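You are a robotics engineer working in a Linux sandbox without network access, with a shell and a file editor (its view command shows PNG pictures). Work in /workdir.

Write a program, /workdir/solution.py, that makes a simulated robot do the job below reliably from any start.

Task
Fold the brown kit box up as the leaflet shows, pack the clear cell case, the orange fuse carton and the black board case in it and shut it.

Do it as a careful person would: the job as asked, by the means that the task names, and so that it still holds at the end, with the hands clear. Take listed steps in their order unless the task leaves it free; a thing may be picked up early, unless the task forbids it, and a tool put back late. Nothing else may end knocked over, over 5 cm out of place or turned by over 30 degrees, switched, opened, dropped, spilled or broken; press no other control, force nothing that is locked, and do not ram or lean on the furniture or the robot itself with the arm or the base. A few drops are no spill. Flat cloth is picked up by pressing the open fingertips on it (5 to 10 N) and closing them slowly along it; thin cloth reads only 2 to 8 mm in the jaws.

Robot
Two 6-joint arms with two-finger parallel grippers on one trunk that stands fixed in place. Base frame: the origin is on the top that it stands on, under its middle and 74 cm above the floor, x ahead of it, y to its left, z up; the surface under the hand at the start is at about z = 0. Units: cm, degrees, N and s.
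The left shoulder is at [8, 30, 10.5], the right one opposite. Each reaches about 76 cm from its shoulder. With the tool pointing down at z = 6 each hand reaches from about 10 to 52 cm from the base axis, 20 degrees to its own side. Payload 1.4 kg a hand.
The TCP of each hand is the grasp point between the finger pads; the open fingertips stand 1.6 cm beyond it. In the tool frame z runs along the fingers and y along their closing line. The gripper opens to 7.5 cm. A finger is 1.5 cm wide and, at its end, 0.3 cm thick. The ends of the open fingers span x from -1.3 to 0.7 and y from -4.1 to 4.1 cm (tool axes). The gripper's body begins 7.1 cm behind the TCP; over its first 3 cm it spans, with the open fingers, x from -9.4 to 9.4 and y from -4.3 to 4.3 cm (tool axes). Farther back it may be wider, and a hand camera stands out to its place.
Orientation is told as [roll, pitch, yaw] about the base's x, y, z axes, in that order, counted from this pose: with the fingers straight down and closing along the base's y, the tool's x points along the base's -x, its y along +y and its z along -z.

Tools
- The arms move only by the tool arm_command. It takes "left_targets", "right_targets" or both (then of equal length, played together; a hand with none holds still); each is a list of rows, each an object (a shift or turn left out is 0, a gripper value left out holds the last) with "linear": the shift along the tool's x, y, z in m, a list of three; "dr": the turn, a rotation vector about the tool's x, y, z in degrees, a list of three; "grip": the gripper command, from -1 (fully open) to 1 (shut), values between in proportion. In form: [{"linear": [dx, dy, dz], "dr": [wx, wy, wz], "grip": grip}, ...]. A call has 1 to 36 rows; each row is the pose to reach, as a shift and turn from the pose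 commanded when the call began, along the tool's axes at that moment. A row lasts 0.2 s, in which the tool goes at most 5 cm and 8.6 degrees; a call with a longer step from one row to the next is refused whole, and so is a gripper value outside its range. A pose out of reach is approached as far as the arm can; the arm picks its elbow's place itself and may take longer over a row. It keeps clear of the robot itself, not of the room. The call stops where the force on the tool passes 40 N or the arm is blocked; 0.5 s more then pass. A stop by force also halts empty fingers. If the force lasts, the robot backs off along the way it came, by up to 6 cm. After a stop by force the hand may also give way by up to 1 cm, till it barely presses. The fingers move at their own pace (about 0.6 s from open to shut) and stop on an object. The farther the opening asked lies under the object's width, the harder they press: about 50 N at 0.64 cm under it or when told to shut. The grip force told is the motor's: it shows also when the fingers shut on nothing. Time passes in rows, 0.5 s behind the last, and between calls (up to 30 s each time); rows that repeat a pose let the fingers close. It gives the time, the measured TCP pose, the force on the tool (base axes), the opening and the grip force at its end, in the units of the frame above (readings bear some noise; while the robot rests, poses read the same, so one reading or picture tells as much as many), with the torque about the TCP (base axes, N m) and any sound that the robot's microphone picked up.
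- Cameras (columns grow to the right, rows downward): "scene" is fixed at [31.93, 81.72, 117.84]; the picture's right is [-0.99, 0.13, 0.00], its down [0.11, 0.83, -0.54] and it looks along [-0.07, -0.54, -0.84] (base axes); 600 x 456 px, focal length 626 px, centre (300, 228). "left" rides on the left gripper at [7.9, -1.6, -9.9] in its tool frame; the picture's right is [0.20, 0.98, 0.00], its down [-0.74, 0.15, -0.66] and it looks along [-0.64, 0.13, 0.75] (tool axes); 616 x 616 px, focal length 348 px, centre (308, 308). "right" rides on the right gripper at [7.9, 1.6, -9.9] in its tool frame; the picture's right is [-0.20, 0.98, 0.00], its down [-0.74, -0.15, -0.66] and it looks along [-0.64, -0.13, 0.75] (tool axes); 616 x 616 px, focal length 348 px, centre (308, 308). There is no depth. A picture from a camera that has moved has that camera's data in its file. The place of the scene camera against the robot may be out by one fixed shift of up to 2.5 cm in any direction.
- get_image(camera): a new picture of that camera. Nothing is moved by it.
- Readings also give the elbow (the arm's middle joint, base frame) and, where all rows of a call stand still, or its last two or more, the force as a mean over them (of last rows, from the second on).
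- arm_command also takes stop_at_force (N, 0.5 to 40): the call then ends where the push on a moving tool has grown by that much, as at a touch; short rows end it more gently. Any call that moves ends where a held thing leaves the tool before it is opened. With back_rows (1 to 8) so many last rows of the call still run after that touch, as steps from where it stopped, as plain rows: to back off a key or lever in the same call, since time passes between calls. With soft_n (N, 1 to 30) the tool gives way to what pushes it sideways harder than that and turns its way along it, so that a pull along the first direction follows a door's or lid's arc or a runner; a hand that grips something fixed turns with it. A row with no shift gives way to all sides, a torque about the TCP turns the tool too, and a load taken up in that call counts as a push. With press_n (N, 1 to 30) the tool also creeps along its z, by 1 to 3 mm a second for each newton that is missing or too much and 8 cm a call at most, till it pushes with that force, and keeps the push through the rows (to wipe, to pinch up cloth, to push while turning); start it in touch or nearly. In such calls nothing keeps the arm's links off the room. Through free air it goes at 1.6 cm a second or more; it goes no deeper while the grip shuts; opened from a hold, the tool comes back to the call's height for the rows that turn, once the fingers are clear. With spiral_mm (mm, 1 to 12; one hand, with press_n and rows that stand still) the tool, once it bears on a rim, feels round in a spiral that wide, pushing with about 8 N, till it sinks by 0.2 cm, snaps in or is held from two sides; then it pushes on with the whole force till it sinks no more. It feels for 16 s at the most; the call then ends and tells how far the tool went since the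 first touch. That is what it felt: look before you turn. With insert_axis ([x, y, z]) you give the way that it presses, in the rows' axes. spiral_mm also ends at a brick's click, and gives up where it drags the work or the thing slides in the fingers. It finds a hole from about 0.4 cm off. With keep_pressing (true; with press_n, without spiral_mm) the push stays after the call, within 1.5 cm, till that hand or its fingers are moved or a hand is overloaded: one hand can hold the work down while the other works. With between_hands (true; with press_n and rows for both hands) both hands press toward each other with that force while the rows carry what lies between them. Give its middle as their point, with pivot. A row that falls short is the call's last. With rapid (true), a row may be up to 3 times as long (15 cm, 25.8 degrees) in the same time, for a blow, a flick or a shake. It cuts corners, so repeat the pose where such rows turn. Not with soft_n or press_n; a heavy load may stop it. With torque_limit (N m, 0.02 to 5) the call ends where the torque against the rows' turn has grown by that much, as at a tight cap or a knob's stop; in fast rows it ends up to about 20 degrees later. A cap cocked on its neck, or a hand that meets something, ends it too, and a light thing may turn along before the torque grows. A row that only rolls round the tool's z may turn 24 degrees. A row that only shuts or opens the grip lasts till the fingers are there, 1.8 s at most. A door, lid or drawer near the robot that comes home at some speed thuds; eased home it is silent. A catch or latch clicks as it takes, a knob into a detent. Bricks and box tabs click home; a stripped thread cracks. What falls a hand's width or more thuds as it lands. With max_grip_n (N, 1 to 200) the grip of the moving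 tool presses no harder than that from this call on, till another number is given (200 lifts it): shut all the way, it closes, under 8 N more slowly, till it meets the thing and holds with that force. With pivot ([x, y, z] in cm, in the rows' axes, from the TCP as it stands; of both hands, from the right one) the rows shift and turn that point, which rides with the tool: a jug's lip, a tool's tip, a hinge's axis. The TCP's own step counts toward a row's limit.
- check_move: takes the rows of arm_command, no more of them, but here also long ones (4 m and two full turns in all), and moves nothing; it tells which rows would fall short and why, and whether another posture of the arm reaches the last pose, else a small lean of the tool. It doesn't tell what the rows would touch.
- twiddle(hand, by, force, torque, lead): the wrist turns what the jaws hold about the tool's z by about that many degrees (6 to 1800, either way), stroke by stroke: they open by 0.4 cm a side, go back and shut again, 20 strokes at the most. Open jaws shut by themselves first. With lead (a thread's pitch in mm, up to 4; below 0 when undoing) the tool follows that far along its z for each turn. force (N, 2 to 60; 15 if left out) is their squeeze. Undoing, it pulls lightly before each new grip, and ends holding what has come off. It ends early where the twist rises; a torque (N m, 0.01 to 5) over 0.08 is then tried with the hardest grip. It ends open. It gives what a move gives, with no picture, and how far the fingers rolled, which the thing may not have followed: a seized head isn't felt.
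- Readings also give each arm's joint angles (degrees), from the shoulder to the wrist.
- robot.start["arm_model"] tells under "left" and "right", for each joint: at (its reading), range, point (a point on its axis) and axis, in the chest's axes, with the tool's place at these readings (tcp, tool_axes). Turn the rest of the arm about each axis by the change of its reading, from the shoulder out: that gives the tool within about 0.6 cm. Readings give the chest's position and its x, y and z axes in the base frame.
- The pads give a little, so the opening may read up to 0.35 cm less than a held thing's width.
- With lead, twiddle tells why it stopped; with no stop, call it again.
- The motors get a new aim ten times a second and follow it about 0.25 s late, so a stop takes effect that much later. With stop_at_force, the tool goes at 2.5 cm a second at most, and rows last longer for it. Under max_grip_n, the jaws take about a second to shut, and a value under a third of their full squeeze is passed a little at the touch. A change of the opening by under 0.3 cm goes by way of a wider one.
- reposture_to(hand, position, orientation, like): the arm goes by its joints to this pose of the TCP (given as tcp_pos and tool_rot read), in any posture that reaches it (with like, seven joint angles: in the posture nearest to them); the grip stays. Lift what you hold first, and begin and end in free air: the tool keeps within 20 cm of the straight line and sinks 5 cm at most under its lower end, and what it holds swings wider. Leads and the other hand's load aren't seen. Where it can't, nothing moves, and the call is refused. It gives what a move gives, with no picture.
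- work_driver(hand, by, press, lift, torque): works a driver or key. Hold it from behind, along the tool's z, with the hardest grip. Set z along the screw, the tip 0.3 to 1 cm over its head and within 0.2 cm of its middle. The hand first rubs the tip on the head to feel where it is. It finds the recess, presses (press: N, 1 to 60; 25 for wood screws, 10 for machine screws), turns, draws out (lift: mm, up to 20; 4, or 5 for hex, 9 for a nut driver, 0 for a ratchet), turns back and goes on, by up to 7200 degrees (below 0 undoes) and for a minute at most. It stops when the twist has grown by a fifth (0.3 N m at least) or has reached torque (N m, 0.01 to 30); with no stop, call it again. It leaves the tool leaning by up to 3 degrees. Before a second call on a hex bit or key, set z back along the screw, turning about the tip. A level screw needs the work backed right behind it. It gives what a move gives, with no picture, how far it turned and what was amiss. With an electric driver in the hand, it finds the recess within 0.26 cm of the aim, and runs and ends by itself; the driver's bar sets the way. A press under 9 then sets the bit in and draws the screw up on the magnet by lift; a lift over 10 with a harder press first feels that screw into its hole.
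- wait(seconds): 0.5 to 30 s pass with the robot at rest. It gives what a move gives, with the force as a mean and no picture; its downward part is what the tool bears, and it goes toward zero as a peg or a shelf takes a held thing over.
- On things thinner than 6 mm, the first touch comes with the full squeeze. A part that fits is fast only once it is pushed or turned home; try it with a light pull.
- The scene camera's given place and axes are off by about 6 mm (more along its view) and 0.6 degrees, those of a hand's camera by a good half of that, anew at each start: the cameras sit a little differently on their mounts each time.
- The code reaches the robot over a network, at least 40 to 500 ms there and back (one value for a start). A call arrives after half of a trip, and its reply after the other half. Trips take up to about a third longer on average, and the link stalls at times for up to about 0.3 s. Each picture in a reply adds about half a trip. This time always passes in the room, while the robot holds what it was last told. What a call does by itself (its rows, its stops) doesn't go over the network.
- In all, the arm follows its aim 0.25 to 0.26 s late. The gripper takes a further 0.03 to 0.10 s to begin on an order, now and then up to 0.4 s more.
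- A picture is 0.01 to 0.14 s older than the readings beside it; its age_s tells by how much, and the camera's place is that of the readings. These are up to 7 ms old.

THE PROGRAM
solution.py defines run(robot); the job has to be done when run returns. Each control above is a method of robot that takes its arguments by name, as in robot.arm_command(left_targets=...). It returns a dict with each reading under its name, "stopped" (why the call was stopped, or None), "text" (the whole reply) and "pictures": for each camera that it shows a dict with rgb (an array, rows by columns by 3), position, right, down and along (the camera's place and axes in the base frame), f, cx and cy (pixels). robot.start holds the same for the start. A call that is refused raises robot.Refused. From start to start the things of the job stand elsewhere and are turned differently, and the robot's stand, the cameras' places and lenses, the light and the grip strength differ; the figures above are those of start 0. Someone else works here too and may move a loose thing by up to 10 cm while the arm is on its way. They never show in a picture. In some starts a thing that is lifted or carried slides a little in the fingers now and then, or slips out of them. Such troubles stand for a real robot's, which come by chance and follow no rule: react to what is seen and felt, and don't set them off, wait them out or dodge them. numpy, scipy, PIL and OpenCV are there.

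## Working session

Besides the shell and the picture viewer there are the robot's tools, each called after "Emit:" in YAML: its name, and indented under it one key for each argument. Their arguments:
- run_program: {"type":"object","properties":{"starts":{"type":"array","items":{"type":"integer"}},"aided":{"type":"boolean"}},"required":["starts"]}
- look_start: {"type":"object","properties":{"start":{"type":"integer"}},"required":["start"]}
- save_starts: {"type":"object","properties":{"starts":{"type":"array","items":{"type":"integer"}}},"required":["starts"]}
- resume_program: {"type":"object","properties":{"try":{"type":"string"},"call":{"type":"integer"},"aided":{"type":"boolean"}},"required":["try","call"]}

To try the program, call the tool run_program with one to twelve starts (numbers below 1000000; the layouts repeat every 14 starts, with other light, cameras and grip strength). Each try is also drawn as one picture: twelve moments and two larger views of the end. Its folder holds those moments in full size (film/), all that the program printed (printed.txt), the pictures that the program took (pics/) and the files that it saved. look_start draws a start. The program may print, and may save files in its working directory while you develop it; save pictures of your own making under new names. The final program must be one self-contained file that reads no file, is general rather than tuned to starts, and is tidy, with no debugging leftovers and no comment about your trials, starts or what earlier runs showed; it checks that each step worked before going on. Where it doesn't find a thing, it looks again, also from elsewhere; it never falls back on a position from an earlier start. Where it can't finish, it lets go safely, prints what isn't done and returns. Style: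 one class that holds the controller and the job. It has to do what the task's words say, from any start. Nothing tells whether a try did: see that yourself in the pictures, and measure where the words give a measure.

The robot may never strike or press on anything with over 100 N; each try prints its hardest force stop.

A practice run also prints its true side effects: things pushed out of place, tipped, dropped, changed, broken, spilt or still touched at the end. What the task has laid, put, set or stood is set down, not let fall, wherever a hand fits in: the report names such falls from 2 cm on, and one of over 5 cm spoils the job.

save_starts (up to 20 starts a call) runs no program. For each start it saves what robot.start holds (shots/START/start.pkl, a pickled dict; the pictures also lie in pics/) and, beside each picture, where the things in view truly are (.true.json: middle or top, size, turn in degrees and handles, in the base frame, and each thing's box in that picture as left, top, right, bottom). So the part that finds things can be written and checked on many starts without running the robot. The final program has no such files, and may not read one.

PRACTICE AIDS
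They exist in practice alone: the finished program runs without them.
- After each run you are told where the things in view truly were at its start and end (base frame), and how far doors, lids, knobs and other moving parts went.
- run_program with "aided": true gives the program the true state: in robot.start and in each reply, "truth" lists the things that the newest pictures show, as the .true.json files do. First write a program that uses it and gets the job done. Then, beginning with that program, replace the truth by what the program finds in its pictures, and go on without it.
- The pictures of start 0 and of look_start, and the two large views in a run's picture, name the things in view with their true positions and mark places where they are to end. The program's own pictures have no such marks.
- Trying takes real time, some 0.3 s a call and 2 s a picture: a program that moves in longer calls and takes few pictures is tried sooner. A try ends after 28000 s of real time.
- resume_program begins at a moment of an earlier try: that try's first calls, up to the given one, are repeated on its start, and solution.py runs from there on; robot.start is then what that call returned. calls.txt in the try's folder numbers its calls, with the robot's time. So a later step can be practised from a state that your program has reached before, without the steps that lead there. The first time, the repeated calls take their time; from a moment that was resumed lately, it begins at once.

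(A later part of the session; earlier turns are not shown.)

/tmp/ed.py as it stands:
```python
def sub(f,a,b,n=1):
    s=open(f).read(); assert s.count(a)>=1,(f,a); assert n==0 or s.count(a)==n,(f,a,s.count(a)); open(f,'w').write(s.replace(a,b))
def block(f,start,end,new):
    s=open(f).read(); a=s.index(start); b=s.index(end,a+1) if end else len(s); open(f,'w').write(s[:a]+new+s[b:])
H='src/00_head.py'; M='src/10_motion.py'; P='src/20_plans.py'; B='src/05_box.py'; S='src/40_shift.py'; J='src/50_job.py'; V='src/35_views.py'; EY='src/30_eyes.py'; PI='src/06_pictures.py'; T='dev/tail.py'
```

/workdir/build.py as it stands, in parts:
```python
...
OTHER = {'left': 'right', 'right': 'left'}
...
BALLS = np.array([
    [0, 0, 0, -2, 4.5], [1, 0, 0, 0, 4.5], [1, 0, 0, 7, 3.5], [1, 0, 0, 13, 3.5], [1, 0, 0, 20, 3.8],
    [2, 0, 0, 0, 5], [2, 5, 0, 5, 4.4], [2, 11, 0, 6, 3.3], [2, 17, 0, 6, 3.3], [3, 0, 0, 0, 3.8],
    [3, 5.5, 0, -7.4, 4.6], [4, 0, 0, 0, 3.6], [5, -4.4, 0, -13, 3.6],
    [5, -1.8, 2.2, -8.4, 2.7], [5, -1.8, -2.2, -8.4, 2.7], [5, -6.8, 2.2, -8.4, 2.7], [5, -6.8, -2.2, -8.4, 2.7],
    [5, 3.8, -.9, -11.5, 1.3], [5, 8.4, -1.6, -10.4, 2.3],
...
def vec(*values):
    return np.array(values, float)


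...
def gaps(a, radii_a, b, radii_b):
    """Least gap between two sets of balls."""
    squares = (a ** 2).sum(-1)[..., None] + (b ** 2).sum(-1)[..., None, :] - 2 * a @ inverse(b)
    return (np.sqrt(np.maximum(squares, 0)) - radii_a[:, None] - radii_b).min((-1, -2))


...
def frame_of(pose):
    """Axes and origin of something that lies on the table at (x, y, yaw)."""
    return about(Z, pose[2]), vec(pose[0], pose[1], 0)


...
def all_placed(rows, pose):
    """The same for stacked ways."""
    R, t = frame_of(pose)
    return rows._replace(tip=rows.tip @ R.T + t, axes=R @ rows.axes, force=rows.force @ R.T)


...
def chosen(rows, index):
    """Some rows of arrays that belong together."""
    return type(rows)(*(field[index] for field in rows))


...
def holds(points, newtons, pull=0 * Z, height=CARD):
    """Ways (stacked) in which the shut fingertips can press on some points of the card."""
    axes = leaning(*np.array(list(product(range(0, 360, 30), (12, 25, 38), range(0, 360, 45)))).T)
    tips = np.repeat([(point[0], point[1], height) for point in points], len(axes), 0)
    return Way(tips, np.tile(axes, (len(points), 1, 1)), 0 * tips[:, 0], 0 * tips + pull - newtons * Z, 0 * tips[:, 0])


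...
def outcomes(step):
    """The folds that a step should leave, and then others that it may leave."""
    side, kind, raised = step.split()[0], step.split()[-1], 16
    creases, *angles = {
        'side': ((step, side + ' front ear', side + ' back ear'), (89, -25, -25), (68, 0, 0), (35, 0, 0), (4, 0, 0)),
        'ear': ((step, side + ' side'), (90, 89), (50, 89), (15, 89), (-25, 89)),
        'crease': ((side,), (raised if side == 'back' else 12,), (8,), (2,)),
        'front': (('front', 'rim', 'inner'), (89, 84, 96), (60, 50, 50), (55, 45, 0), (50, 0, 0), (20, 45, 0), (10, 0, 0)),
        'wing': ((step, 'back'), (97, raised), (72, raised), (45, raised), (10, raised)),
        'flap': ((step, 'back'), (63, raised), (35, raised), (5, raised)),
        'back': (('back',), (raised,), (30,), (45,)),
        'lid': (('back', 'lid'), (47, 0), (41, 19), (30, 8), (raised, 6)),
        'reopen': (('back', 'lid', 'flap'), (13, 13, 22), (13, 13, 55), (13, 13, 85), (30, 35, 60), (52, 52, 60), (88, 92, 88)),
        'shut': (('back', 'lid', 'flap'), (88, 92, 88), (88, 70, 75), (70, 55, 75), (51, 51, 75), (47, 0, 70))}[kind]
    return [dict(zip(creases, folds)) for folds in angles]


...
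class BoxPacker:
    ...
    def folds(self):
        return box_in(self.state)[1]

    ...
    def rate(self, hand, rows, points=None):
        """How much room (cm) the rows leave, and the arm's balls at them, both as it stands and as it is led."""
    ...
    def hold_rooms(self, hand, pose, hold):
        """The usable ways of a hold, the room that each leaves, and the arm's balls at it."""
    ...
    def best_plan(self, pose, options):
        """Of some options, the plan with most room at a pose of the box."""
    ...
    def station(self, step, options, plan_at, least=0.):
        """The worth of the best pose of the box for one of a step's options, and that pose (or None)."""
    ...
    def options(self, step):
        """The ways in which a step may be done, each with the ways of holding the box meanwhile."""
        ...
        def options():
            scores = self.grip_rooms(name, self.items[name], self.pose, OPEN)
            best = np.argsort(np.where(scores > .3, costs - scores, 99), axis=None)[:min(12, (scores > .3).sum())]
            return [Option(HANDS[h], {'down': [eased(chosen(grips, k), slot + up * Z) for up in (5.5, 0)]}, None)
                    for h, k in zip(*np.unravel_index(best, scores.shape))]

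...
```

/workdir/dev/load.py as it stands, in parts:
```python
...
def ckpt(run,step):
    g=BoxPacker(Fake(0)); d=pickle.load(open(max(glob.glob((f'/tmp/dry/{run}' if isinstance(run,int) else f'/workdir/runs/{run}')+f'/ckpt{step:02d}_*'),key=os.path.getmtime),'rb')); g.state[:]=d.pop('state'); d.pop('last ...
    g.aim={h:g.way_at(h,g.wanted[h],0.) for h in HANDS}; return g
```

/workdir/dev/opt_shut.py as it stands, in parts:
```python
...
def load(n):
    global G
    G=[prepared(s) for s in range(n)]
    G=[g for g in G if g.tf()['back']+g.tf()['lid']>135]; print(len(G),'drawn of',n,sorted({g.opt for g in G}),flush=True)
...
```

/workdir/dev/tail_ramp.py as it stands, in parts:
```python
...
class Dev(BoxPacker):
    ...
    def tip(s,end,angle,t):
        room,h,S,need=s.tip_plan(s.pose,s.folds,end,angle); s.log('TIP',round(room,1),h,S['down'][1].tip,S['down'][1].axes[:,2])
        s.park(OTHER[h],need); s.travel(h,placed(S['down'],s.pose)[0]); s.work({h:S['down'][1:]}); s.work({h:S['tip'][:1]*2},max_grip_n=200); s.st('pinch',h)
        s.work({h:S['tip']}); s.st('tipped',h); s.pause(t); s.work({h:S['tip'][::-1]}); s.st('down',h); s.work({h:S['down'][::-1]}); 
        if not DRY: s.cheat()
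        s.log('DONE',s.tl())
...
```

```bash
cd /workdir; export OMP_NUM_THREADS=1; python - <<'E'
exec(open('/tmp/ed.py').read())
sub(B,"'lid': (('back', 'lid'), (47, 0), (41, 19), (30, 8), (raised, 6)),","'lid': (('back',), (47,), (30,), (raised,)),")
E
cat > /tmp/s9.py <<'E'
exec(open('/workdir/dev/load.py').read())
np.set_printoptions(precision=1,suppress=True,linewidth=200)
for run,st in ((3,21),(0,21),('077_start7',20)):
    g=ckpt(run,st); g.items={}; print({k:round(v) for k,v in g.folds.items()})
    for n,o in g.blocks: print('block',n.round(1).tolist(),o)
    O=g.options('shut'); pose=vec(25,2,180); R,t=frame_of(pose)
    for o in (O[0],O[1],O[-2],O[-1]):
        h=o.holds[0]; hand=OTHER[o.hand]; us,room,arm=g.hold_rooms(hand,pose,h)
        r0=g.rate(hand,all_placed(chosen(h.ways,us),pose))[0]; r1=g.rate(hand,all_placed(chosen(h.exits,us),pose))[0]
        r2=gaps(arm[0,:,1:-4],BALLS[1:-4,4],h.card@R.T+t,np.full(len(h.card),h.margin-1.2))
        k=np.argsort(-np.minimum(r2,np.minimum(r0,r1)))[:3]; k2=np.argsort(-r2)[:3]
        print(' holder',hand,h.ways.tip[0],len(us),'best',np.c_[r0,r1,r2][k].tolist() and np.c_[r0,r1,r2][k].round(1).tolist(),'| bycard',np.c_[r0,r1,r2][k2].round(1).tolist())
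E
python /tmp/s9.py
```

```text
{'front': 89, 'rim': 82, 'inner': 96, 'back': 45, 'lid': 1, 'flap': 60, 'left side': 93, 'left front ear': 86, 'left back ear': 89, 'left wing': 96, 'right side': 90, 'right front ear': 89, 'right back ear': 88, 'right wing': 97}
block [[-0.6, -0.8, 0.0], [0.6, 0.8, 0.0], [0.8, -0.6, 0.0], [-0.8, 0.5, 0.4], [0.0, 0.0, 1.0]] [ -7.7  49.7  50.3 -28.8  26.5]
block [[-0.7, -0.7, 0.0], [0.7, 0.7, 0.0], [0.7, -0.7, 0.0], [-0.7, 0.7, 0.0], [0.0, 0.0, 1.0]] [116.8 183.2 145.5 -45.5 100. ]
 holder right [-2.5  6.   2.6] 68 best [[5.0, 5.8, -0.4], [3.9, 0.6, -0.4], [5.2, 5.7, -0.5]] | bycard [[3.4, -2.1, 0.2], [2.0, -2.2, -0.1], [-0.1, -1.4, -0.1]]
 holder left [-2.5  6.   2.6] 45 best [[3.4, 5.5, -0.2], [0.9, 0.1, -0.2], [0.9, 0.2, -0.3]] | bycard [[3.4, 5.5, -0.2], [0.9, 0.1, -0.2], [0.9, 0.2, -0.3]]
 holder right [-2.5 -6.   2.5] 49 best [[2.3, 3.8, 0.2], [4.6, 2.6, 0.1], [4.7, 4.8, 0.0]] | bycard [[2.3, 3.8, 0.2], [4.6, 2.6, 0.1], [3.0, -7.7, 0.0]]
 holder left [-2.5 -6.   2.5] 82 best [[6.4, 2.0, 0.7], [6.1, 4.4, 0.2], [4.8, 0.1, 0.3]] | bycard [[6.4, 2.0, 0.7], [4.8, 0.1, 0.3], [6.1, 4.4, 0.2]]
{'front': 85, 'rim': 64, 'inner': 98, 'back': 48, 'lid': 3, 'flap': 55, 'left side': 88, 'left front ear': 92, 'left back ear': 93, 'left wing': 96, 'right side': 89, 'right front ear': 89, 'right back ear': 86, 'right wing': 98}
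block [[-0.7, -0.7, 0.0], [0.7, 0.7, 0.0], [0.7, -0.7, 0.0], [-0.6, 0.7, 0.4], [0.0, 0.0, 1.0]] [-11.1  53.1  48.  -26.6  26.5]
block [[-0.7, -0.7, 0.0], [0.7, 0.7, 0.0], [0.7, -0.7, 0.0], [-0.7, 0.7, 0.0], [0.0, 0.0, 1.0]] [118.4 181.6 148.6 -48.6 100. ]
block [[-0.7, -0.7, 0.0], [0.7, 0.7, 0.0], [0.7, -0.7, 0.0], [-0.7, 0.7, 0.0], [0.0, 0.0, 1.0]] [-58.6  78.6  50.3 -24.3  13. ]
 holder right [-2.5  6.   2.6] 72 best [[0.5, -0.3, 0.4], [1.1, 0.2, -0.3], [2.4, -0.2, -0.6]] | bycard [[0.5, -0.3, 0.4], [-0.0, -0.8, 0.3], [0.9, -1.5, -0.3]]
 holder left [-2.5  6.   2.6] 50 best [[4.4, 6.3, -0.1], [3.1, 5.4, -0.3], [2.0, 1.7, -0.7]] | bycard [[4.4, 6.3, -0.1], [3.1, 5.4, -0.3], [-0.1, -7.2, -0.6]]
 holder right [-2.5 -6.   2.5] 54 best [[3.8, 3.5, 0.1], [4.5, 4.9, -0.2], [2.9, 6.3, -0.5]] | bycard [[3.8, 3.5, 0.1], [4.5, 4.9, -0.2], [1.5, -8.9, -0.3]]
 holder left [-2.5 -6.   2.5] 89 best [[5.9, 5.3, 0.8], [6.1, 3.4, 0.3], [5.6, 7.3, 0.2]] | bycard [[5.9, 5.3, 0.8], [6.1, 3.4, 0.3], [5.6, 7.3, 0.2]]
{'front': 86, 'rim': 73, 'inner': 97, 'back': 47, 'lid': 0, 'flap': 66, 'left side': 91, 'left front ear': 90, 'left back ear': 83, 'left wing': 101, 'right side': 91, 'right front ear': 94, 'right back ear': 89, 'right wing': 102}
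block [[-0.7, -0.7, 0.0], [0.7, 0.7, 0.0], [0.7, -0.7, 0.0], [-0.7, 0.6, 0.4], [0.0, 0.0, 1.0]] [-16.7  58.7  48.6 -27.2  26.5]
block [[-0.7, -0.7, 0.0], [0.7, 0.7, 0.0], [0.7, -0.7, 0.0], [-0.7, 0.7, 0.0], [0.0, 0.0, 1.0]] [111.8 188.2 151.4 -51.4 100. ]
 holder right [-2.5  6.   2.6] 59 best [[0.6, -0.3, 0.3], [0.6, -0.1, -0.5], [3.0, 0.5, -0.6]] | bycard [[-0.3, -1.1, 0.4], [0.6, -0.3, 0.3], [0.6, -1.3, 0.2]]
 holder left [-2.5  6.   2.6] 38 best [[3.8, 5.6, 0.0], [2.9, 6.5, -0.3], [3.1, 4.6, -0.5]] | bycard [[3.8, 5.6, 0.0], [2.9, 6.5, -0.3], [3.1, 4.6, -0.5]]
 holder right [-2.5 -6.   2.5] 43 best [[5.8, 4.2, 0.1], [4.6, 4.6, -0.1], [1.6, -0.3, -0.3]] | bycard [[1.0, -12.8, 0.4], [5.8, 4.2, 0.1], [4.6, 4.6, -0.1]]
 holder left [-2.5 -6.   2.5] 76 best [[5.4, 4.9, 0.8], [5.2, 6.6, 0.4], [5.6, 3.1, 0.3]] | bycard [[5.4, 4.9, 0.8], [5.2, 6.6, 0.4], [5.6, 3.1, 0.3]]
```

```bash
cd /workdir; ls; wc -l src/*.py; cat dev/build.sh; grep -n "hold(pressed" src/*.py
```

```text
build.py
dev
exp
pics
runs
shots
solution.py
src
start0
tab.py
   192 src/00_head.py
   539 src/05_box.py
   204 src/06_pictures.py
    57 src/07_state.py
   351 src/10_motion.py
   203 src/20_plans.py
   266 src/30_eyes.py
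   180 src/35_views.py
   274 src/40_shift.py
   335 src/50_job.py
  2601 total
#!/bin/bash
# build.sh [experiment.py|dev]: with an argument, adds the dev tail
cd /workdir
if [ "$1" = dev ]; then cat src/*.py dev/tail.py > solution.py; elif [ -n "$1" ]; then cat src/*.py dev/tail.py "$1" > solution.py; else cat src/*.py > solution.py; fi
python3 -c "import ast;ast.parse(open('solution.py').read())"
src/20_plans.py:166:                held = hold(pressed, {})
src/20_plans.py:171:                held = hold(pressed, *rising, {'back': 90, 'lid': 41}, stages=['behind', 'draw'], margin=.15, leave=slipping_out)
```

```bash
cd /workdir; cat src/20_plans.py
```

```text
    # ------------------------------------------------------------ choosing hands and postures
    def hold_rooms(self, hand, pose, hold):
        """The usable ways of a hold, the room that each leaves, and the arm's balls at it."""
        R, t = frame_of(pose)
        rows = all_placed(hold.ways, pose)
        q, reach = joint_angles(hand, rows.tip - rows.axes @ TIP, rows.axes)
        usable = np.flatnonzero((within_limits(q) > 0) & (reach > 0))
        room, arm = self.rate(hand, chosen(rows, usable), self.obstacles('box'))
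        good = np.flatnonzero(room > -.5)
        usable, room, arm = usable[good], room[good], arm[:, good]
        exit_room, leaving = self.rate(hand, all_placed(chosen(hold.exits, usable), pose))
        room = np.minimum(room, exit_room)
        if len(hold.card):
            room = np.minimum(room, gaps(arm[0, :, 1:-4], BALLS[1:-4, 4], hold.card @ R.T + t, np.full(len(hold.card), hold.margin - 1.2)))
        return usable, room, np.vstack([arm, leaving[:1]])

    def best_plan(self, pose, options):
        """Of some options, the plan with most room at a pose of the box."""
        R, t = frame_of(pose)
        rated, things = [], self.obstacles('box')
        for option in options:
            room, arm = self.rate(option.hand, stacked(placed(sum(option.stages.values(), []), pose)), things)
            rated.append((min(room.min(), 2 + room.min() / 50), option, arm))
        best, known = NO_PLAN, {}
        for room, (hand, stages, holds_), arm in sorted(rated, key=lambda r: -r[0])[:10]:
            if room <= best.room + .1:
                break
            card, ways = holds_[0].card @ R.T + t, []
            if len(card):
                room = min(room, gaps(arm[0, :, 1:WRIST + 3], BALLS[1:WRIST + 3, 4], card, np.zeros(len(card))).min())
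            names = np.repeat(list(stages), [len(stage) for stage in stages.values()])
            for hold in holds_:
                if (id(hold), hand) not in known:
                    known[id(hold), hand] = self.hold_rooms(OTHER[hand], pose, hold)
                usable, held, holder = known[id(hold), hand]
                good = np.flatnonzero(held > best.room)
                if room <= best.room or not len(good):
                    break
                scores = np.minimum(held[good], 2)
                rows = np.flatnonzero(np.isin(names, hold.stages or names))
                for k, row in [*product((0, 1), rows)] + [(2, rows[-1])] * bool(hold.stages):
                    scores = np.minimum(scores, gaps(holder[k, good, 2:], BULK[2:], arm[min(k, 1), row, 2:], BULK[2:]) - .5)
                    good, scores = good[scores >= min(best.room, scores.max())], scores[scores >= min(best.room, scores.max())]
                scores -= 1.5 * (1 + hold.ways.axes[usable[good], 2, 2])
                room = min(room, scores.max())
                ways.append(chosen(hold.ways, usable[good[scores.argmax()]]))
            if room > best.room and len(ways) == len(holds_):
                best = Plan(room, hand, stages, ways)
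        return best

    def reach_room(self, option, poses):
        """The room that some of an option's ways leave at each pose of the box; -9 where there is next to none."""
        hand, ways = option.hand, sum(option.stages.values(), [])
        room, alive = np.full(len(poses), 9.), np.arange(len(poses))
        keys = [ways[k] for k in np.unique(np.linspace(0, len(ways) - 1, 9).round().astype(int))]
        for way in keys[::4]:
            if len(alive):
                rows = riding(way, poses[alive])
                q, reach = joint_angles(hand, rows.tip - rows.axes @ TIP, rows.axes)
                alive = alive[(within_limits(q - self.errors[hand][:6]) > 0) & (reach > 0)]
        for way in keys[::2] + keys[1::2]:
            if len(alive):
                room[alive] = np.minimum(room[alive], self.rate(hand, riding(way, poses[alive]))[0])
                alive = alive[room[alive] > .3]
        return np.where(np.isin(np.arange(len(poses)), alive), room, -9)

    def is_flat(self):
        """Whether the box has no side yet by which it could be turned."""
        return max(self.folds[hand + ' side'] for hand in HANDS) < 55

    def stations(self, step):
        """Poses to which the box might be brought for a step, the present one first, and how unwelcome each is."""
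        now = self.pose
        if self.is_flat():
            usual = BENCH[None] * vec(1, self.mirror, 0) + now[2] * Z
            poses = list(product(np.arange(13., 40, 1.5), np.arange(-36., 37, 1.5), [now[2]]))
        else:
            usual = np.vstack([STATIONS[step], STATIONS[mirrored(step)] * vec(1, -1, -1)])
            near = np.array(list(product(range(-2, 3), repeat=3))) * GRID
            poses = np.vstack([*(usual[:, None] + near), list(product(range(14, 39, 2), range(-36, 37, 3), range(-180, 180, 15)))])
        poses = np.vstack([now, poses])
        grid, toil, _ = self.box_routes()
        costs = toil[node_at(grid, poses)] / 200
        costs += distance(poses[:, None], usual).min(1) / (30 if self.is_flat() else 15)
        costs += np.clip(-poses[:, 1] * self.mirror / 30, 0, .4)
        costs[0] -= .35
        return poses, costs

    def station(self, step, options, plan_at, least=0.):
        """The worth of the best pose of the box for one of a step's options, and that pose (or None)."""
        poses, costs = self.stations(step)
        card, things = box_points((0, 0, 0), self.folds)[::2], self.obstacles('box') * vec(1, 1, 0)
        best = (-9., None)
        for part in np.split(np.argsort(costs), (70, 300, 1000, 3000)):
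            if not len(part) or best[0] > 1.2 - costs[part[0]]:
                break
            part = part[(self.table_room(card, poses[part], things, OVERHANG) > 1.2) | (part == 0)]
            rooms = np.array([self.reach_room(option, poses[part]) for option in options])
            hopes = np.minimum(rooms.max(0), 1.5) - costs[part]
            for _ in range(12):
                if not len(part) or hopes.max() < best[0] + .1:
                    break
                k = hopes.argmax()
                room = plan_at(poses[part[k]], [options[i] for i in np.flatnonzero(rooms[:, k] > 0)]).room
                if room > least and min(room, 1.5) - costs[part[k]] > best[0]:
                    best = min(room, 1.5) - costs[part[k]], poses[part[k]]
                apart = distance(poses[part], poses[part[k]]) / 5
                hopes -= np.where(apart == 0, 9, np.clip(1.5 - room, .1, 1) * np.maximum(1.5 - apart, 0))
        return best

    def bring(self, step, options, plan_at):
        """Brings the box to where there is room for a step, and gives the plan for it there."""
        self.watch_items()
        for attempt, least in enumerate((0, -.15, -.3, -.5)):
            pose = self.station(step, options, plan_at, least)[1]
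            if pose is not None:
                self.shift_box(pose, 2.2 - .4 * attempt)
                plan = plan_at(self.pose, options)
                if plan.room > least - .1:
                    return plan
        raise Trouble('the arms have no room')

    def options(self, step):
        """The ways in which a step may be done, each with the ways of holding the box meanwhile."""
        def hold(ways, *changes, stages=None, tilt=0., margin=.8, leave=hovering):
            R, t = tipped(1, tilt)
            card, edges = (np.vstack([box_points((0, 0, 0), {**self.folds, **change}, points) for change in changes or [{step: 0}]])
                           @ R.T + t for points in (PANEL_POINTS, PANEL_EDGES))
            clear = np.min([finger_room(eased(ways, up * Z), edges[edges[:, 2] > 1.5]) for up in (0, 2)], 0) > margin
            return Hold(chosen(ways, clear), chosen(leave(ways), clear), card[card[:, 2] > 1.5], margin, stages)

        side, found = SIDE.get(step.split()[0]), []
        rising = [{'back': angle, 'lid': 0} for angle in (50, 90)]
        on_things = {-np.sign(slot): holds([(-2.5, 1.2 * slot)], 12, height=size[2] + CARD) for size, slot, *_ in ITEMS.values() if slot}
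        if step.endswith('side'):
            push = -side * Y
            for spot in (-3, 0, 3):
                hinge = PANELS[step].hinge + spot * X
                held = hold(holds([hinge + span * push for span in (10.5, 13.5, 16.5)], 27, -5 * push))
                found += [({**prise_ways(hinge, push, 3.88, 16, f), **crease_ways(hinge, push, 3.88, 152, f)}, [held]) for f in (1, -1)]
        elif step.endswith('ear'):
            end = -1 if 'front' in step else 1
            held = hold(holds([(-end * 2, -side * 4), (-end * 2, side * 3), (-9, 0), (13, 4), (13, -4), (19, 0)], 12))
            found = [(ear_ways(side, end, lean, toward, heel), [held])
                     for lean, toward in ((12, 10), (16, 10), (20, -25), (20, 45), (26, 10), (28, -35), (28, 55))
                     for heel in ((65, 85), (35, 85), (0, 85), (-45, 90), (65, 130))]
        elif step == 'front':
            held = hold(holds([(2, -3), (2, 3), (3.5, 0)], 20, -2 * X))
            for f in (1, -1):
                stages = {**chain_ways(vec(-6.4, .6 * f, .15), X, 8.15, f, (14, 32, 50, 70, 90)), **roll_ways(.6 * f, f)}
                first = 'inside' if self.clicks else 'behind' if self.folds['rim'] > 25 else 'under'
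                found.append((dict(list(stages.items())[list(stages).index(first):]), [held]))
        elif step.endswith(('wing', 'flap')):
            spots, spans = ((X, 2 * X), (6, 8.5, 11)) if side else ((-3 * Y, 0, 3 * Y), (6.5, 8))
            push, raised = -PANELS[step].outward, self.raised
            for hinge in (PANELS[step].hinge + spot for spot in spots):
                held = hold(holds([hinge + span * push for span in spans], 25, -5 * push), tilt=raised)
                found += [(ramp_ways(hinge, push, raised, bool(side), roll, sway), [held]) for roll in (-90, 90) for sway in (-10, 0, 10)]
        elif step in ('back', 'lid'):
            for s in (1, -1):
                held = hold(on_things[s] if self.packed else holds([(-1.5, -4 * s), (1, -4 * s), (-1.5, 4 * s), (1, 4 * s)], 16),
                            *rising, {'back': 90, 'lid': 12})
                found += [(back_ways(3 * s, roll * s, sway * s, step == 'back'), [held]) for roll in (-90, 0) for sway in (20, 34)]
        elif step == 'reopen':
            for s, pressed in on_things.items():
                held = hold(pressed, {})
                found += [(reopen_ways(4.5 * s, roll * s, sway * s), [held]) for roll in (-90, 0) for sway in (10, 24)]
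        elif step == 'shut':
            angle = np.clip(self.lid_angle - 10, 47, 90)
            for s, pressed in on_things.items():
                held = hold(pressed, *rising, {'back': 90, 'lid': 41}, stages=['behind', 'draw'], margin=.15, leave=slipping_out)
                backed = hold(stoppers(4.5 * s), {'back': 90, 'lid': 64},
                              stages=['cradle', 'fold', 'tuck', 'press'], margin=-.1, leave=standing_off)
                found += [(shut_ways(4.5 * s, f, sway, start, angle, self.folds['lid']), [held, backed])
                          for f, sway, start in product((1, -1), (-16, 0, 16), (12, 0, -20))]
        return [Option(hand, *option) for option in found if option[0] for hand in HANDS]

    def tip_options(self, end, angle):
        """The ways of tipping the box by a side over its front or back crease, each with the card that is lifted."""
        card, tilts = box_points((0, 0, 0), self.folds), [tipped(end, a) for a in np.linspace(0, angle, 6)]
        lifted, found = [card[card[:, 0] * end < 6.4] @ T.T + shift for T, shift in tilts], []
        for side, closing, lean in product((1, -1), (1, -1), (0, 12, 24, 36)):
            grip = side_grip(side, 0, closing, -end * lean)
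            grip = side_grip(side, end * (4.7 - (finger_end(2.4) @ grip.axes[0] * end).max()), closing, -end * lean)
            held = [Way(T @ grip.tip + shift, T @ grip.axes, 0., -3 * Z * (k > 0)) for k, (T, shift) in enumerate(tilts)]
            found += [Option(hand, {'down': [eased(grip, 4.5 * Z), grip], 'tip': held}, lifted) for hand in HANDS]
        return found

    def tip_plan(self, pose, options):
        """The best of these at a pose of the box; in place of holds it has the points that the other arm must keep off."""
        R, t = frame_of(pose)
        best = NO_PLAN
        for hand, stages, lifted in options:
            room, arm = self.rate(hand, stacked(placed(stages['down'] + stages['tip'], pose)), self.obstacles('box'))
            if room.min() > best.room:
                swept = [points @ R.T + t for points in lifted]
                room = min(room.min(), 2, *(gaps(middle[1:FINGERS], BALLS[1:FINGERS, 4], points, np.zeros(len(points)))
                                            for middle, points in zip(arm[0, 3:], swept[1:])))
                room -= .15 * (4.7 - abs(stages['down'][1].tip[0]))
                if room > best.room:
                    best = Plan(room, hand, stages, np.vstack(swept + list(arm[0])))
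        return best
```

```bash
cd /workdir; cat /tmp/s9.py; grep -n "def holds" -A22 src/05_box.py; grep -n "def slipping_out" -A10 src/05_box.py; grep -n "ITEMS =" -A8 src/00_head.py
```

```text
exec(open('/workdir/dev/load.py').read())
np.set_printoptions(precision=1,suppress=True,linewidth=200)
for run,st in ((3,21),(0,21),('077_start7',20)):
    g=ckpt(run,st); g.items={}; print({k:round(v) for k,v in g.folds.items()})
    for n,o in g.blocks: print('block',n.round(1).tolist(),o)
    O=g.options('shut'); pose=vec(25,2,180); R,t=frame_of(pose)
    for o in (O[0],O[1],O[-2],O[-1]):
        h=o.holds[0]; hand=OTHER[o.hand]; us,room,arm=g.hold_rooms(hand,pose,h)
        r0=g.rate(hand,all_placed(chosen(h.ways,us),pose))[0]; r1=g.rate(hand,all_placed(chosen(h.exits,us),pose))[0]
        r2=gaps(arm[0,:,1:-4],BALLS[1:-4,4],h.card@R.T+t,np.full(len(h.card),h.margin-1.2))
        k=np.argsort(-np.minimum(r2,np.minimum(r0,r1)))[:3]; k2=np.argsort(-r2)[:3]
        print(' holder',hand,h.ways.tip[0],len(us),'best',np.c_[r0,r1,r2][k].tolist() and np.c_[r0,r1,r2][k].round(1).tolist(),'| bycard',np.c_[r0,r1,r2][k2].round(1).tolist())
392:def holds(points, newtons, pull=0 * Z, height=CARD):
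393-    """Ways (stacked) in which the shut fingertips can press on some points of the card."""
394-    axes = leaning(*np.array(list(product(range(0, 360, 30), (12, 25, 38), range(0, 360, 45)))).T)
395-    tips = np.repeat([(point[0], point[1], height) for point in points], len(axes), 0)
396-    return Way(tips, np.tile(axes, (len(points), 1, 1)), 0 * tips[:, 0], 0 * tips + pull - newtons * Z, 0 * tips[:, 0])
397-
398-
399-def lid_press(hold, angle):
400-    """The way of a hold on the lid while that is raised by an angle."""
401-    R, t = tipped(1, -angle)
402-    return hold._replace(tip=R @ hold.tip + t, force=0 * Z)
403-
404-
405-def eased(way, shift=0 * Z):
406-    """A way without its force, shifted."""
407-    return way._replace(tip=way.tip + shift, force=0 * way.force)
408-
409-
410-def pushed(way, force):
411-    return way._replace(force=way.force + force)
412-
413-
414-def hovering(hold):
418:def slipping_out(hold):
419-    """Where a hand that holds the box from inside goes to when the lid is over it."""
420-    return eased(hold, 3 * Z - 2 * hold.axes[..., 2] - 3.5 * X)
421-
422-
423-def standing_off(stopper):
424-    return eased(stopper, HOVER + X)
425-
426-
427-# Ways to hold the box and to leave off (both stacked), the standing card to keep clear of and by how much,
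428-# and the stages that the hold lasts for if not for all.
```

```bash
cd /workdir; cat src/50_job.py
```

```text
    # ------------------------------------------------------------ the steps
    def take(self, step, press=True):
        """Brings the box to a good place for a step, has one hand hold it there and takes the other to its start."""
        plan = self.bring(step, self.options(step), self.best_plan)
        holder, hold = OTHER[plan.hand], plan.holds[0]
        near = eased(hold, Z) if press else lid_press(hold, self.raised + 7)
        self.park(plan.hand)
        self.travel(holder, placed([eased(near, 2.2 * Z * press + Z * (not press))], self.pose)[0])
        self.confirm_box(holder)
        self.work({holder: [near]}, 1.5, max_grip_n=30)
        if press:
            self.work({holder: [eased(hold), hold]}, .4)
        start = next(iter(plan.stages.values()))[0]
        self.travel(plan.hand, placed([start], self.pose)[0])
        self.confirm_box(plan.hand)
        self.work({plan.hand: [start]}, max_grip_n=30)
        self.begun = True
        return plan.hand, plan.stages, plan.holds

    def finish(self, step, hand, sure=False):
        """Lets the box go and looks at what the step has done."""
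        guesses = outcomes(step)[:1 if sure else None]
        self.made.append(step)
        self.expect(guesses[0])
        self.rise(OTHER[hand], 6.5)
        try:
            self.park(OTHER[hand])
        except Trouble:
            self.park_both()
        self.inspect(hand, guesses)

    def slipped(self, hand):
        """Whether a finger has shot past the edge that it pushes against."""
        return self.lag(hand, unit(self.aim[hand].force * vec(1, 1, 0)))[0] < -2.2

    def lift_edge(self, hand, ways):
        """Lifts a side's edge with more and more force till it is high enough; tells whether the finger has stayed on it."""
        low = self.here(hand).tip[2]
        for way in ways:
            if self.slipped(hand) or self.here(hand).tip[2] > low + 1.45:
                break
            self.work({hand: [way]}, .2)
        return not self.slipped(hand)

    def prise(self, hand, stages, bent):
        """Bites into a flat side's edge and lifts it; once the crease is bent a little, the next bite gets under the edge."""
        for _ in range(5):
            self.work({hand: stages['down'][:1]}, 1.5)
            self.work({hand: stages['down'][1:]}, .5)
            self.work({hand: stages['bite']}, .5)
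            lifted = self.lift_edge(hand, stages['lift'])
            if bent:
                return
            if lifted:
                bent = True
                self.pause(2)
            self.work({hand: stages['let go']}, 1.5)
        raise Trouble('the finger slips off the edge')

    def fold_side(self, step):
        for hand in HANDS:
            self.calibrate(hand, 3)
        hand, stages, _ = self.take(step)
        if self.folds[step] < 25:
            self.prise(hand, stages, self.folds[step] > 6)
        else:
            self.work({hand: stages['down'][:2]}, 1.5)
        self.work({hand: stages['sweep'][:1] if self.folds[step] < 55 else [eased(stages['sweep'][0])]}, .5)
        self.follow(hand, stages['sweep'][1:], 14)
        self.pause(7)
        self.work({hand: stages['back']}, 1)
        self.finish(step, hand)

    def fold_ear(self, step):
        hand, stages, _ = self.take(step)
        self.work({hand: stages['down']})
        self.work({hand: stages['sweep']}, .6)
        self.pause(5)
        self.work({hand: stages['back'] + stages['square']}, 1)
        self.finish(step, hand)

    def start_crease(self, step):
        """Tips the box by a side, so that the table bends the front's or the back's crease and leaves it a little raised."""
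        end, angle, seconds = (-1, 28, 3) if 'front' in step else (1, 46, 4)
        _, hand, stages, needed = self.bring(step, self.tip_options(end, angle), self.tip_plan)
        self.park(OTHER[hand], needed)
        self.travel(hand, placed(stages['down'], self.pose)[0])
        self.confirm_box(hand)
        self.begun = True
        self.work({hand: stages['down']})
        self.work({hand: stages['tip'][:1] * 2}, max_grip_n=200)
        self.work({hand: stages['tip']})
        self.pause(seconds)
        self.work({hand: stages['tip'][::-1]})
        self.work({hand: stages['down'][::-1]})
        self.loosen(vec(.8, .8, 2.5))
        self.inspect(hand, outcomes(step))

    def fold_front(self, step):
        """Raises the front wall, rolls its inner wall over the ears and pushes the tabs into their slots."""
        hand, stages, _ = self.take(step)
        if 'under' in stages:
            self.work({hand: stages['under']}, .5)
            self.work({hand: stages['raise']}, 1)
            self.work({hand: stages['pinch']})
            self.work({hand: stages['bend']}, .7)
            self.pause(2)
            self.work({hand: stages['leave']})
        if 'roll' in stages:
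            self.work({hand: stages['behind']})
            self.work({hand: stages['roll']}, .7)
            self.follow(hand, stages['tuck'], 12, .6)
            self.pause(2)
        else:
            self.work({hand: stages['inside']}, 1)
        self.work({hand: stages['near']}, .5)
        self.work({hand: stages['clinch']}, .5, max_grip_n=200)
        for way in stages['latch']:
            if self.clicks < 2:
                self.work({hand: [way] * 2}, .5)
        self.work({hand: stages['off']}, .5)
        self.finish(step, hand, sure=self.clicks > 0)

    def fold_wing(self, step):
        """Folds a wing or the flap up: it rides up on a finger as the lid is pressed flat."""
        hand, stages, (hold,) = self.take(step, press=False)
        self.work({hand: stages['under'][1:]}, .7)
        self.work({hand: stages['down']}, .3)
        self.work({OTHER[hand]: [lid_press(hold, self.raised * k) for k in (1, .5)]}, .6)
        self.work({OTHER[hand]: [eased(hold), hold]}, .5)
        self.follow(hand, stages['sweep'], 12 if step == 'flap' else 16.5, 1., .6, 3)
        self.pause(7)
        self.work({hand: stages['back']}, 1)
        self.finish(step, hand)

    def raise_back(self, step):
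        hand, stages, _ = self.take(step)
        self.work({hand: stages['under'][1:]})
        self.work({hand: stages['raise']}, 1.2)
        self.pause(.5 if 'lay' in stages else 5)
        self.work({hand: stages['back']}, 1.5)
        if 'lay' in stages:
            self.work({hand: stages['lay']}, 1.2)
            self.pause(5)
            self.work({hand: stages['off']}, 1.5)
        self.finish(step, hand)

    def reopen_lid(self, step):
        """Makes a lid that has sprung open fit to be shut once more."""
        hand, stages, _ = self.take(step)
        self.work({hand: stages['front'][1:]})
        self.work({hand: stages['open']}, 1.2)
        self.follow(hand, stages['unbend'], 13, .7, .5, 2)
        self.pause(6)
        self.work({hand: stages['off']}, 1.5)
        self.finish(step, hand)

    def squeeze(self, hand, ways, stopper):
        """Pushes the flap along some ways as hard as that takes, and the stopper as hard against it; gives that force."""
        push, newtons = frame_of(self.pose)[0] @ X, 4.2
        for way in ways:
            for _ in range(3):
                self.work({hand: [pushed(way, newtons * X)], OTHER[hand]: [pushed(stopper, -newtons * X)]}, .7)
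                behind, give = np.add(self.lag(hand, push), self.lag(OTHER[hand], -push))
                behind += .6 + (self.here(hand).width - way.width) / 2
                newtons = np.clip(newtons + 1.3 * behind / give, 0, 13)
                if behind < .3:
                    break
        return newtons

    def draw_lid(self, hand, stages, hold, stopper):
        """Draws the lid over; the other hand first holds the box from inside and then goes behind it."""
        holder = OTHER[hand]
        self.work({hand: stages['behind'][1:]})
        self.work({hand: stages['draw']}, 1.)
        if self.lag(hand, frame_of(self.pose)[0] @ -X)[0] > 2.2:
            raise Trouble('the lid does not come over')
        self.work({holder: [eased(hold), eased(hold, 2 * Z - hold.axes[:, 2]), slipping_out(hold)]})
        self.expect({'back': 90, 'lid': 41})
        self.park(holder)
        self.follow(hand, stages['swing'], 8, 1.5, .5, 3)
        if self.lag(hand, -Z)[0] > 1.3:
            raise Trouble('the lid is stuck')
        self.expect({'lid': 64})
        self.travel(holder, placed([standing_off(stopper)], self.pose)[0])
        self.work({holder: [eased(stopper, X), eased(stopper)]}, .6)

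    def tuck_flap(self, hand, stages, stopper):
        """Folds the flap under, leads it in behind the front wall and presses the lid home."""
        holder = OTHER[hand]
        self.work({hand: stages['cradle'], holder: [pushed(stopper, -1.5 * X)]}, .5)
        newtons = self.squeeze(hand, stages['fold'], stopper)
        self.work({hand: [pushed(way, newtons * X) for way in stages['tuck']], holder: [pushed(stopper, -newtons * X)]}, .7)
        self.work({hand: stages['press'], holder: [stopper]}, .5)

    def shut_lid(self, step):
        hand, stages, (hold, stopper) = self.take(step)
        self.draw_lid(hand, stages, hold, stopper)
        self.tuck_flap(hand, stages, eased(stopper))
        self.work({OTHER[hand]: [standing_off(stopper)]})
        self.pause(5)
        self.rise(hand, 9)
        self.finish(step, hand)
        self.inspect_again(OTHER[hand], outcomes(step))

    def put_away(self, name):
        """Takes a thing to a handy place out of the box's way."""
        for _ in range(3):
            goal = self.parking(name)
            if goal is not None:
                return self.carry(name, goal)
            self.drag(name)
        raise Trouble(f'no hand can carry the {name}')

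    def set_aside(self, name):
        if name not in self.items:
            self.find_item(name)
        self.made.append(name)
        if self.in_the_way(name):
            self.put_away(name)

    def pack(self, name):
        """Brings the box to where a thing, and if it can be those after it, can be put in; then puts that thing in."""
        def goal(other, pose):
            R, t = frame_of(pose)
            return R @ Y * ITEMS[other].slot + t + pose[2] * Z

        def plan_at(pose, _):
            plan = self.carry_plan(name, goal(name, pose), pose, 9)
            if plan is None or plan.heights.max() > 6:
                return NO_PLAN._replace(room=.35) if plan else NO_PLAN
            later = [self.carry_plan(other, goal(other, pose), pose, 3) for other in self.items if other != name]
            return NO_PLAN._replace(room=.7 + min(plan.room, 1.5) / 3 + .2 * sum(way.heights.max() < 6 for way in later if way))

        def options():
            scores = self.grip_rooms(name, self.items[name], self.pose, OPEN)
            best = np.argsort(np.where(scores > .3, costs - scores, 99), axis=None)[:min(12, (scores > .3).sum())]
            return [Option(HANDS[h], {'down': [eased(chosen(grips, k), slot + up * Z) for up in (5.5, 0)]}, None)
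                    for h, k in zip(*np.unravel_index(best, scores.shape))]

        def in_its_place():
            return (np.abs(self.in_box(self.items[name]) - slot) < (2, 1, 14)).all()

        if name not in self.items:
            self.find_item(name)
        slot, (grips, costs) = ITEMS[name].slot * Y, item_grips(name)
        if not self.lies_in_box(name):
            if not options() or self.station('pack', options(), plan_at)[1] is None:
                self.put_away(name)
            self.bring('pack', options(), plan_at)
        if not in_its_place():
            self.carry(name, slot, into_box=True)
        if in_its_place():
            self.packed.append(name)
            del self.items[name]

    # ------------------------------------------------------------ the job
    def recover(self, guesses):
        """Looks at the box anew after a mishap; the guesses tell how the creases that were worked on may stand."""
        self.doubt = loosened(self.doubt, fold_slots(name for name, angle in self.folds.items() if abs(angle) > 5), 4)
        if guesses:
            self.expect(guesses[0])
        self.find_box(guesses[1:])
        if guesses:
            self.inspect_again(self.nearer_hand(self.pose), guesses)

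    def achieve(self, step, action, done, tries=6):
        """Repeats a step till it is done; after a mishap it lets go and looks anew."""
        guesses = None
        for attempt in range(tries + 1):
            try:
                if guesses is not None:
                    self.recover(guesses)
                self.begun, guesses, before = False, None, self.folds
                if done():
                    return
                if attempt < tries:
                    action(step)
            except Trouble as trouble:
                print(f'{step}: {trouble}')
                self.let_go()
                if guesses is None:
                    guesses = [{name: before[name] for name in outcomes(step)[0]}] + outcomes(step) if self.begun else []
        raise Trouble(f'it did not succeed in {tries} tries')

    def steps(self):
        """The steps in their order: name, action, and how to tell that it is done."""
        def beyond(crease, angle):
            return lambda: self.folds[crease] > angle

        for name in ITEMS:
            yield name, self.set_aside, lambda: self.made.count(name) > 2 or name in self.items and not self.in_the_way(name)
        sides = sorted(('left side', 'right side'), key=lambda step: -self.station(step, self.options(step), self.best_plan)[0])
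        for step in sides:
            yield step, self.fold_side, beyond(step, 80)
        near, far = HANDS[::self.mirror]
        for step in (far + ' back ear', far + ' front ear', near + ' front ear', near + ' back ear'):
            yield step, self.fold_ear, beyond(step, 70)
        yield 'front crease', self.start_crease, beyond('front', 7)
        self.clicks = 0
        yield 'front', self.fold_front, lambda: self.clicks >= 2
        self.expect({'front': 89, 'rim': 84, 'inner': 96}, 1.)
        yield 'back crease', self.start_crease, beyond('back', 8)
        yield 'back', self.raise_back, lambda: 'back' in self.made and self.folds['back'] < 25
        for step in (near + ' wing', far + ' wing'):
            yield step, self.fold_wing, beyond(step, 85)
        lid_steps = [('flap', self.fold_wing, beyond('flap', 50)), ('lid', self.raise_back, lambda: self.lid_angle > 38)]
        yield from lid_steps
        for name in ITEMS:
            yield name, self.pack, lambda: name in self.packed
        for attempt in range(4):
            if attempt:
                yield 'reopen', self.reopen_lid, lambda: not 45 < self.lid_angle < SHUT
                yield from lid_steps
            yield 'shut', self.shut_lid, beyond('lid', SPRUNG)
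            if self.lid_angle > SHUT:
                return
        raise Trouble('the lid keeps springing open')

    def do_job(self):
        step = 'survey'
        try:
            self.survey()
            for step, action, done in self.steps():
                self.achieve(step, action, done)
            print('The box is folded, packed and shut.')
        except Trouble as trouble:
            print(f'Not done: the step "{step}" and those after it, because {trouble}.')
            self.let_go()
        with suppress(Trouble):
            self.park_both()


def run(robot):
    BoxPacker(robot).do_job()
```

```bash
cd /workdir; cat > /tmp/s10.py <<'E'
exec(open('/workdir/dev/load.py').read())
np.set_printoptions(precision=1,suppress=True,linewidth=200)
import time
for run,st in ((3,21),(0,21),('077_start7',20)):
    g=ckpt(run,st); g.items={}; print({k:round(v) for k,v in g.folds.items()})
    O=g.options('shut')
    for pose in (vec(25,2,180),vec(21,13,-162),vec(21,-13,162)):
        print(pose, round(g.best_plan(pose,O).room,2))
    t=time.time(); print(g.station('shut',O,g.best_plan), time.time()-t)
E
OMP_NUM_THREADS=1 python3 /tmp/s10.py; grep -n "ITEMS" src/00_head.py src/05_box.py | head; sed -n 1,60p src/00_head.py
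```

```text
{'front': 89, 'rim': 82, 'inner': 96, 'back': 45, 'lid': 1, 'flap': 60, 'left side': 93, 'left front ear': 86, 'left back ear': 89, 'left wing': 96, 'right side': 90, 'right front ear': 89, 'right back ear': 88, 'right wing': 97}
[ 25.   2. 180.] -0.35
[  21.   13. -162.] -0.39
[ 21. -13. 162.] -1.0
(-9.0, None) 8.262977361679077
{'front': 85, 'rim': 64, 'inner': 98, 'back': 48, 'lid': 3, 'flap': 55, 'left side': 88, 'left front ear': 92, 'left back ear': 93, 'left wing': 96, 'right side': 89, 'right front ear': 89, 'right back ear': 86, 'right wing': 98}
[ 25.   2. 180.] -0.11
[  21.   13. -162.] -0.21
[ 21. -13. 162.] -1.0
(np.float64(-0.48342029893843413), array([  22.5,   10. , -177. ])) 9.250462532043457
{'front': 86, 'rim': 73, 'inner': 97, 'back': 47, 'lid': 0, 'flap': 66, 'left side': 91, 'left front ear': 90, 'left back ear': 83, 'left wing': 101, 'right side': 91, 'right front ear': 94, 'right back ear': 89, 'right wing': 102}
[ 25.   2. 180.] 0.1
[  21.   13. -162.] -1.0
[ 21. -13. 162.] -1.0
(np.float64(-0.03633724736997296), array([  22.5,   11.5, -169.5])) 4.635257720947266
src/05_box.py:480:ITEMS = {'clear cell case': Item(vec(7.4, 4.4, 2.3), 5., vec(6.7, 3.6, 2.1), GREEN, .8),
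src/05_box.py:490:    return np.array([(x, y, 1) for x in (-.5, -.17, .17, .5) for y in (-.5, 0, .5)]) * ITEMS[name].size @ R.T + t
src/05_box.py:495:    size = ITEMS[name].size
"""Folds the kit box, packs the three things and shuts the lid.

Lengths are in cm, angles in degrees, forces in N. The box frame has its origin in the middle of the
box's floor, X toward the lid and Y to the left of that.
"""
import re
from collections import namedtuple
from contextlib import suppress
from itertools import product

import cv2
import numpy as np
from scipy import ndimage, sparse
from scipy.spatial.transform import Rotation

X, Y, Z = np.eye(3)
HANDS = ('left', 'right')
SIDE = {'left': 1, 'right': -1}
OTHER = {'left': 'right', 'right': 'left'}

# ---------------------------------------------------------------- the arms
JOINTS = [0, 1, 3, 4, 5, 6]
LIMITS = np.array([[-148, -88, 2, -88, 2, -118], [173, 118, 175, 88, 178, 118]], float)
STIFFNESS = np.array([80, 80, 80, 10, 10, 10.])          # N m per radian
FRICTION = np.array([.25, .65, .4, .55, .5, .45])         # degrees that a moving joint trails its aim
SWING = np.array([1, 1, 1, .6, .6, .4])                   # how much a degree of each joint moves the hand
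DOWN = np.diag([-1., 1, -1])
TIP = np.array([0, 0, 1.6])
OPEN = 7.5
SLACK = .3                                                # play between the motors' readings and loaded fingertips
HOVER = 3.2 * Z
PARKED = np.array([0, -42, 95, 78, 90, 0.])
SHORT_ROW = r'(left|right) hand out of reach.*?row (\d+).*?short by ([\d.]+) cm'

# Balls round the links: link number, place in the link's axes, radius.
BALLS = np.array([
    [0, 0, 0, -2, 4.5], [1, 0, 0, 0, 4.5], [1, 0, 0, 7, 3.5], [1, 0, 0, 13, 3.5], [1, 0, 0, 20, 3.8],
    [2, 0, 0, 0, 5], [2, 5, 0, 5, 4.4], [2, 11, 0, 6, 3.3], [2, 17, 0, 6, 3.3], [3, 0, 0, 0, 3.8],
    [3, 5.5, 0, -7.4, 4.6], [4, 0, 0, 0, 3.6], [5, -4.4, 0, -13, 3.6],
    [5, -1.8, 2.2, -8.4, 2.7], [5, -1.8, -2.2, -8.4, 2.7], [5, -6.8, 2.2, -8.4, 2.7], [5, -6.8, -2.2, -8.4, 2.7],
    [5, 3.8, -.9, -11.5, 1.3], [5, 8.4, -1.6, -10.4, 2.3],
    [5, -1.6, 1, -4.5, 2.3], [5, -1.6, -1, -4.5, 2.3], [5, -6, 1, -5, 2.1], [5, -6, -1, -5, 2.1],
    [5, -1.2, .3, -1.4, 1.7], [5, -1.2, -.3, -1.4, 1.7], [5, 0, .1, .8, .8], [5, 0, -.1, .8, .8]])
BULK = BALLS[:, 4] + np.r_[0, .9, .7, .3, .4, 1.8, 1.4, .8, 1.1, 1.2, .6, np.zeros(10), .6, .6, np.zeros(4)]      # toward the other arm
FEET = np.array([(6, 30 * s + y, 2.6) for s in (1, -1) for y in (-7.3, -3.6, 3.6, 7.3)])      # balls round the arms' base plates
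WRIST, CAMERA, FINGERS = 9, 17, 19                        # first ball of each group

# One point of a hand's way: fingertips' middle, tool axes, opening, force to exert, and which finger exerts it.
Way = namedtuple('Way', 'tip axes width force finger', defaults=(0., np.zeros(3), 0))


def vec(*values):
    return np.array(values, float)


def unit(v):
    return v / np.linalg.norm(v, axis=-1, keepdims=True)


def cos(degrees):
```

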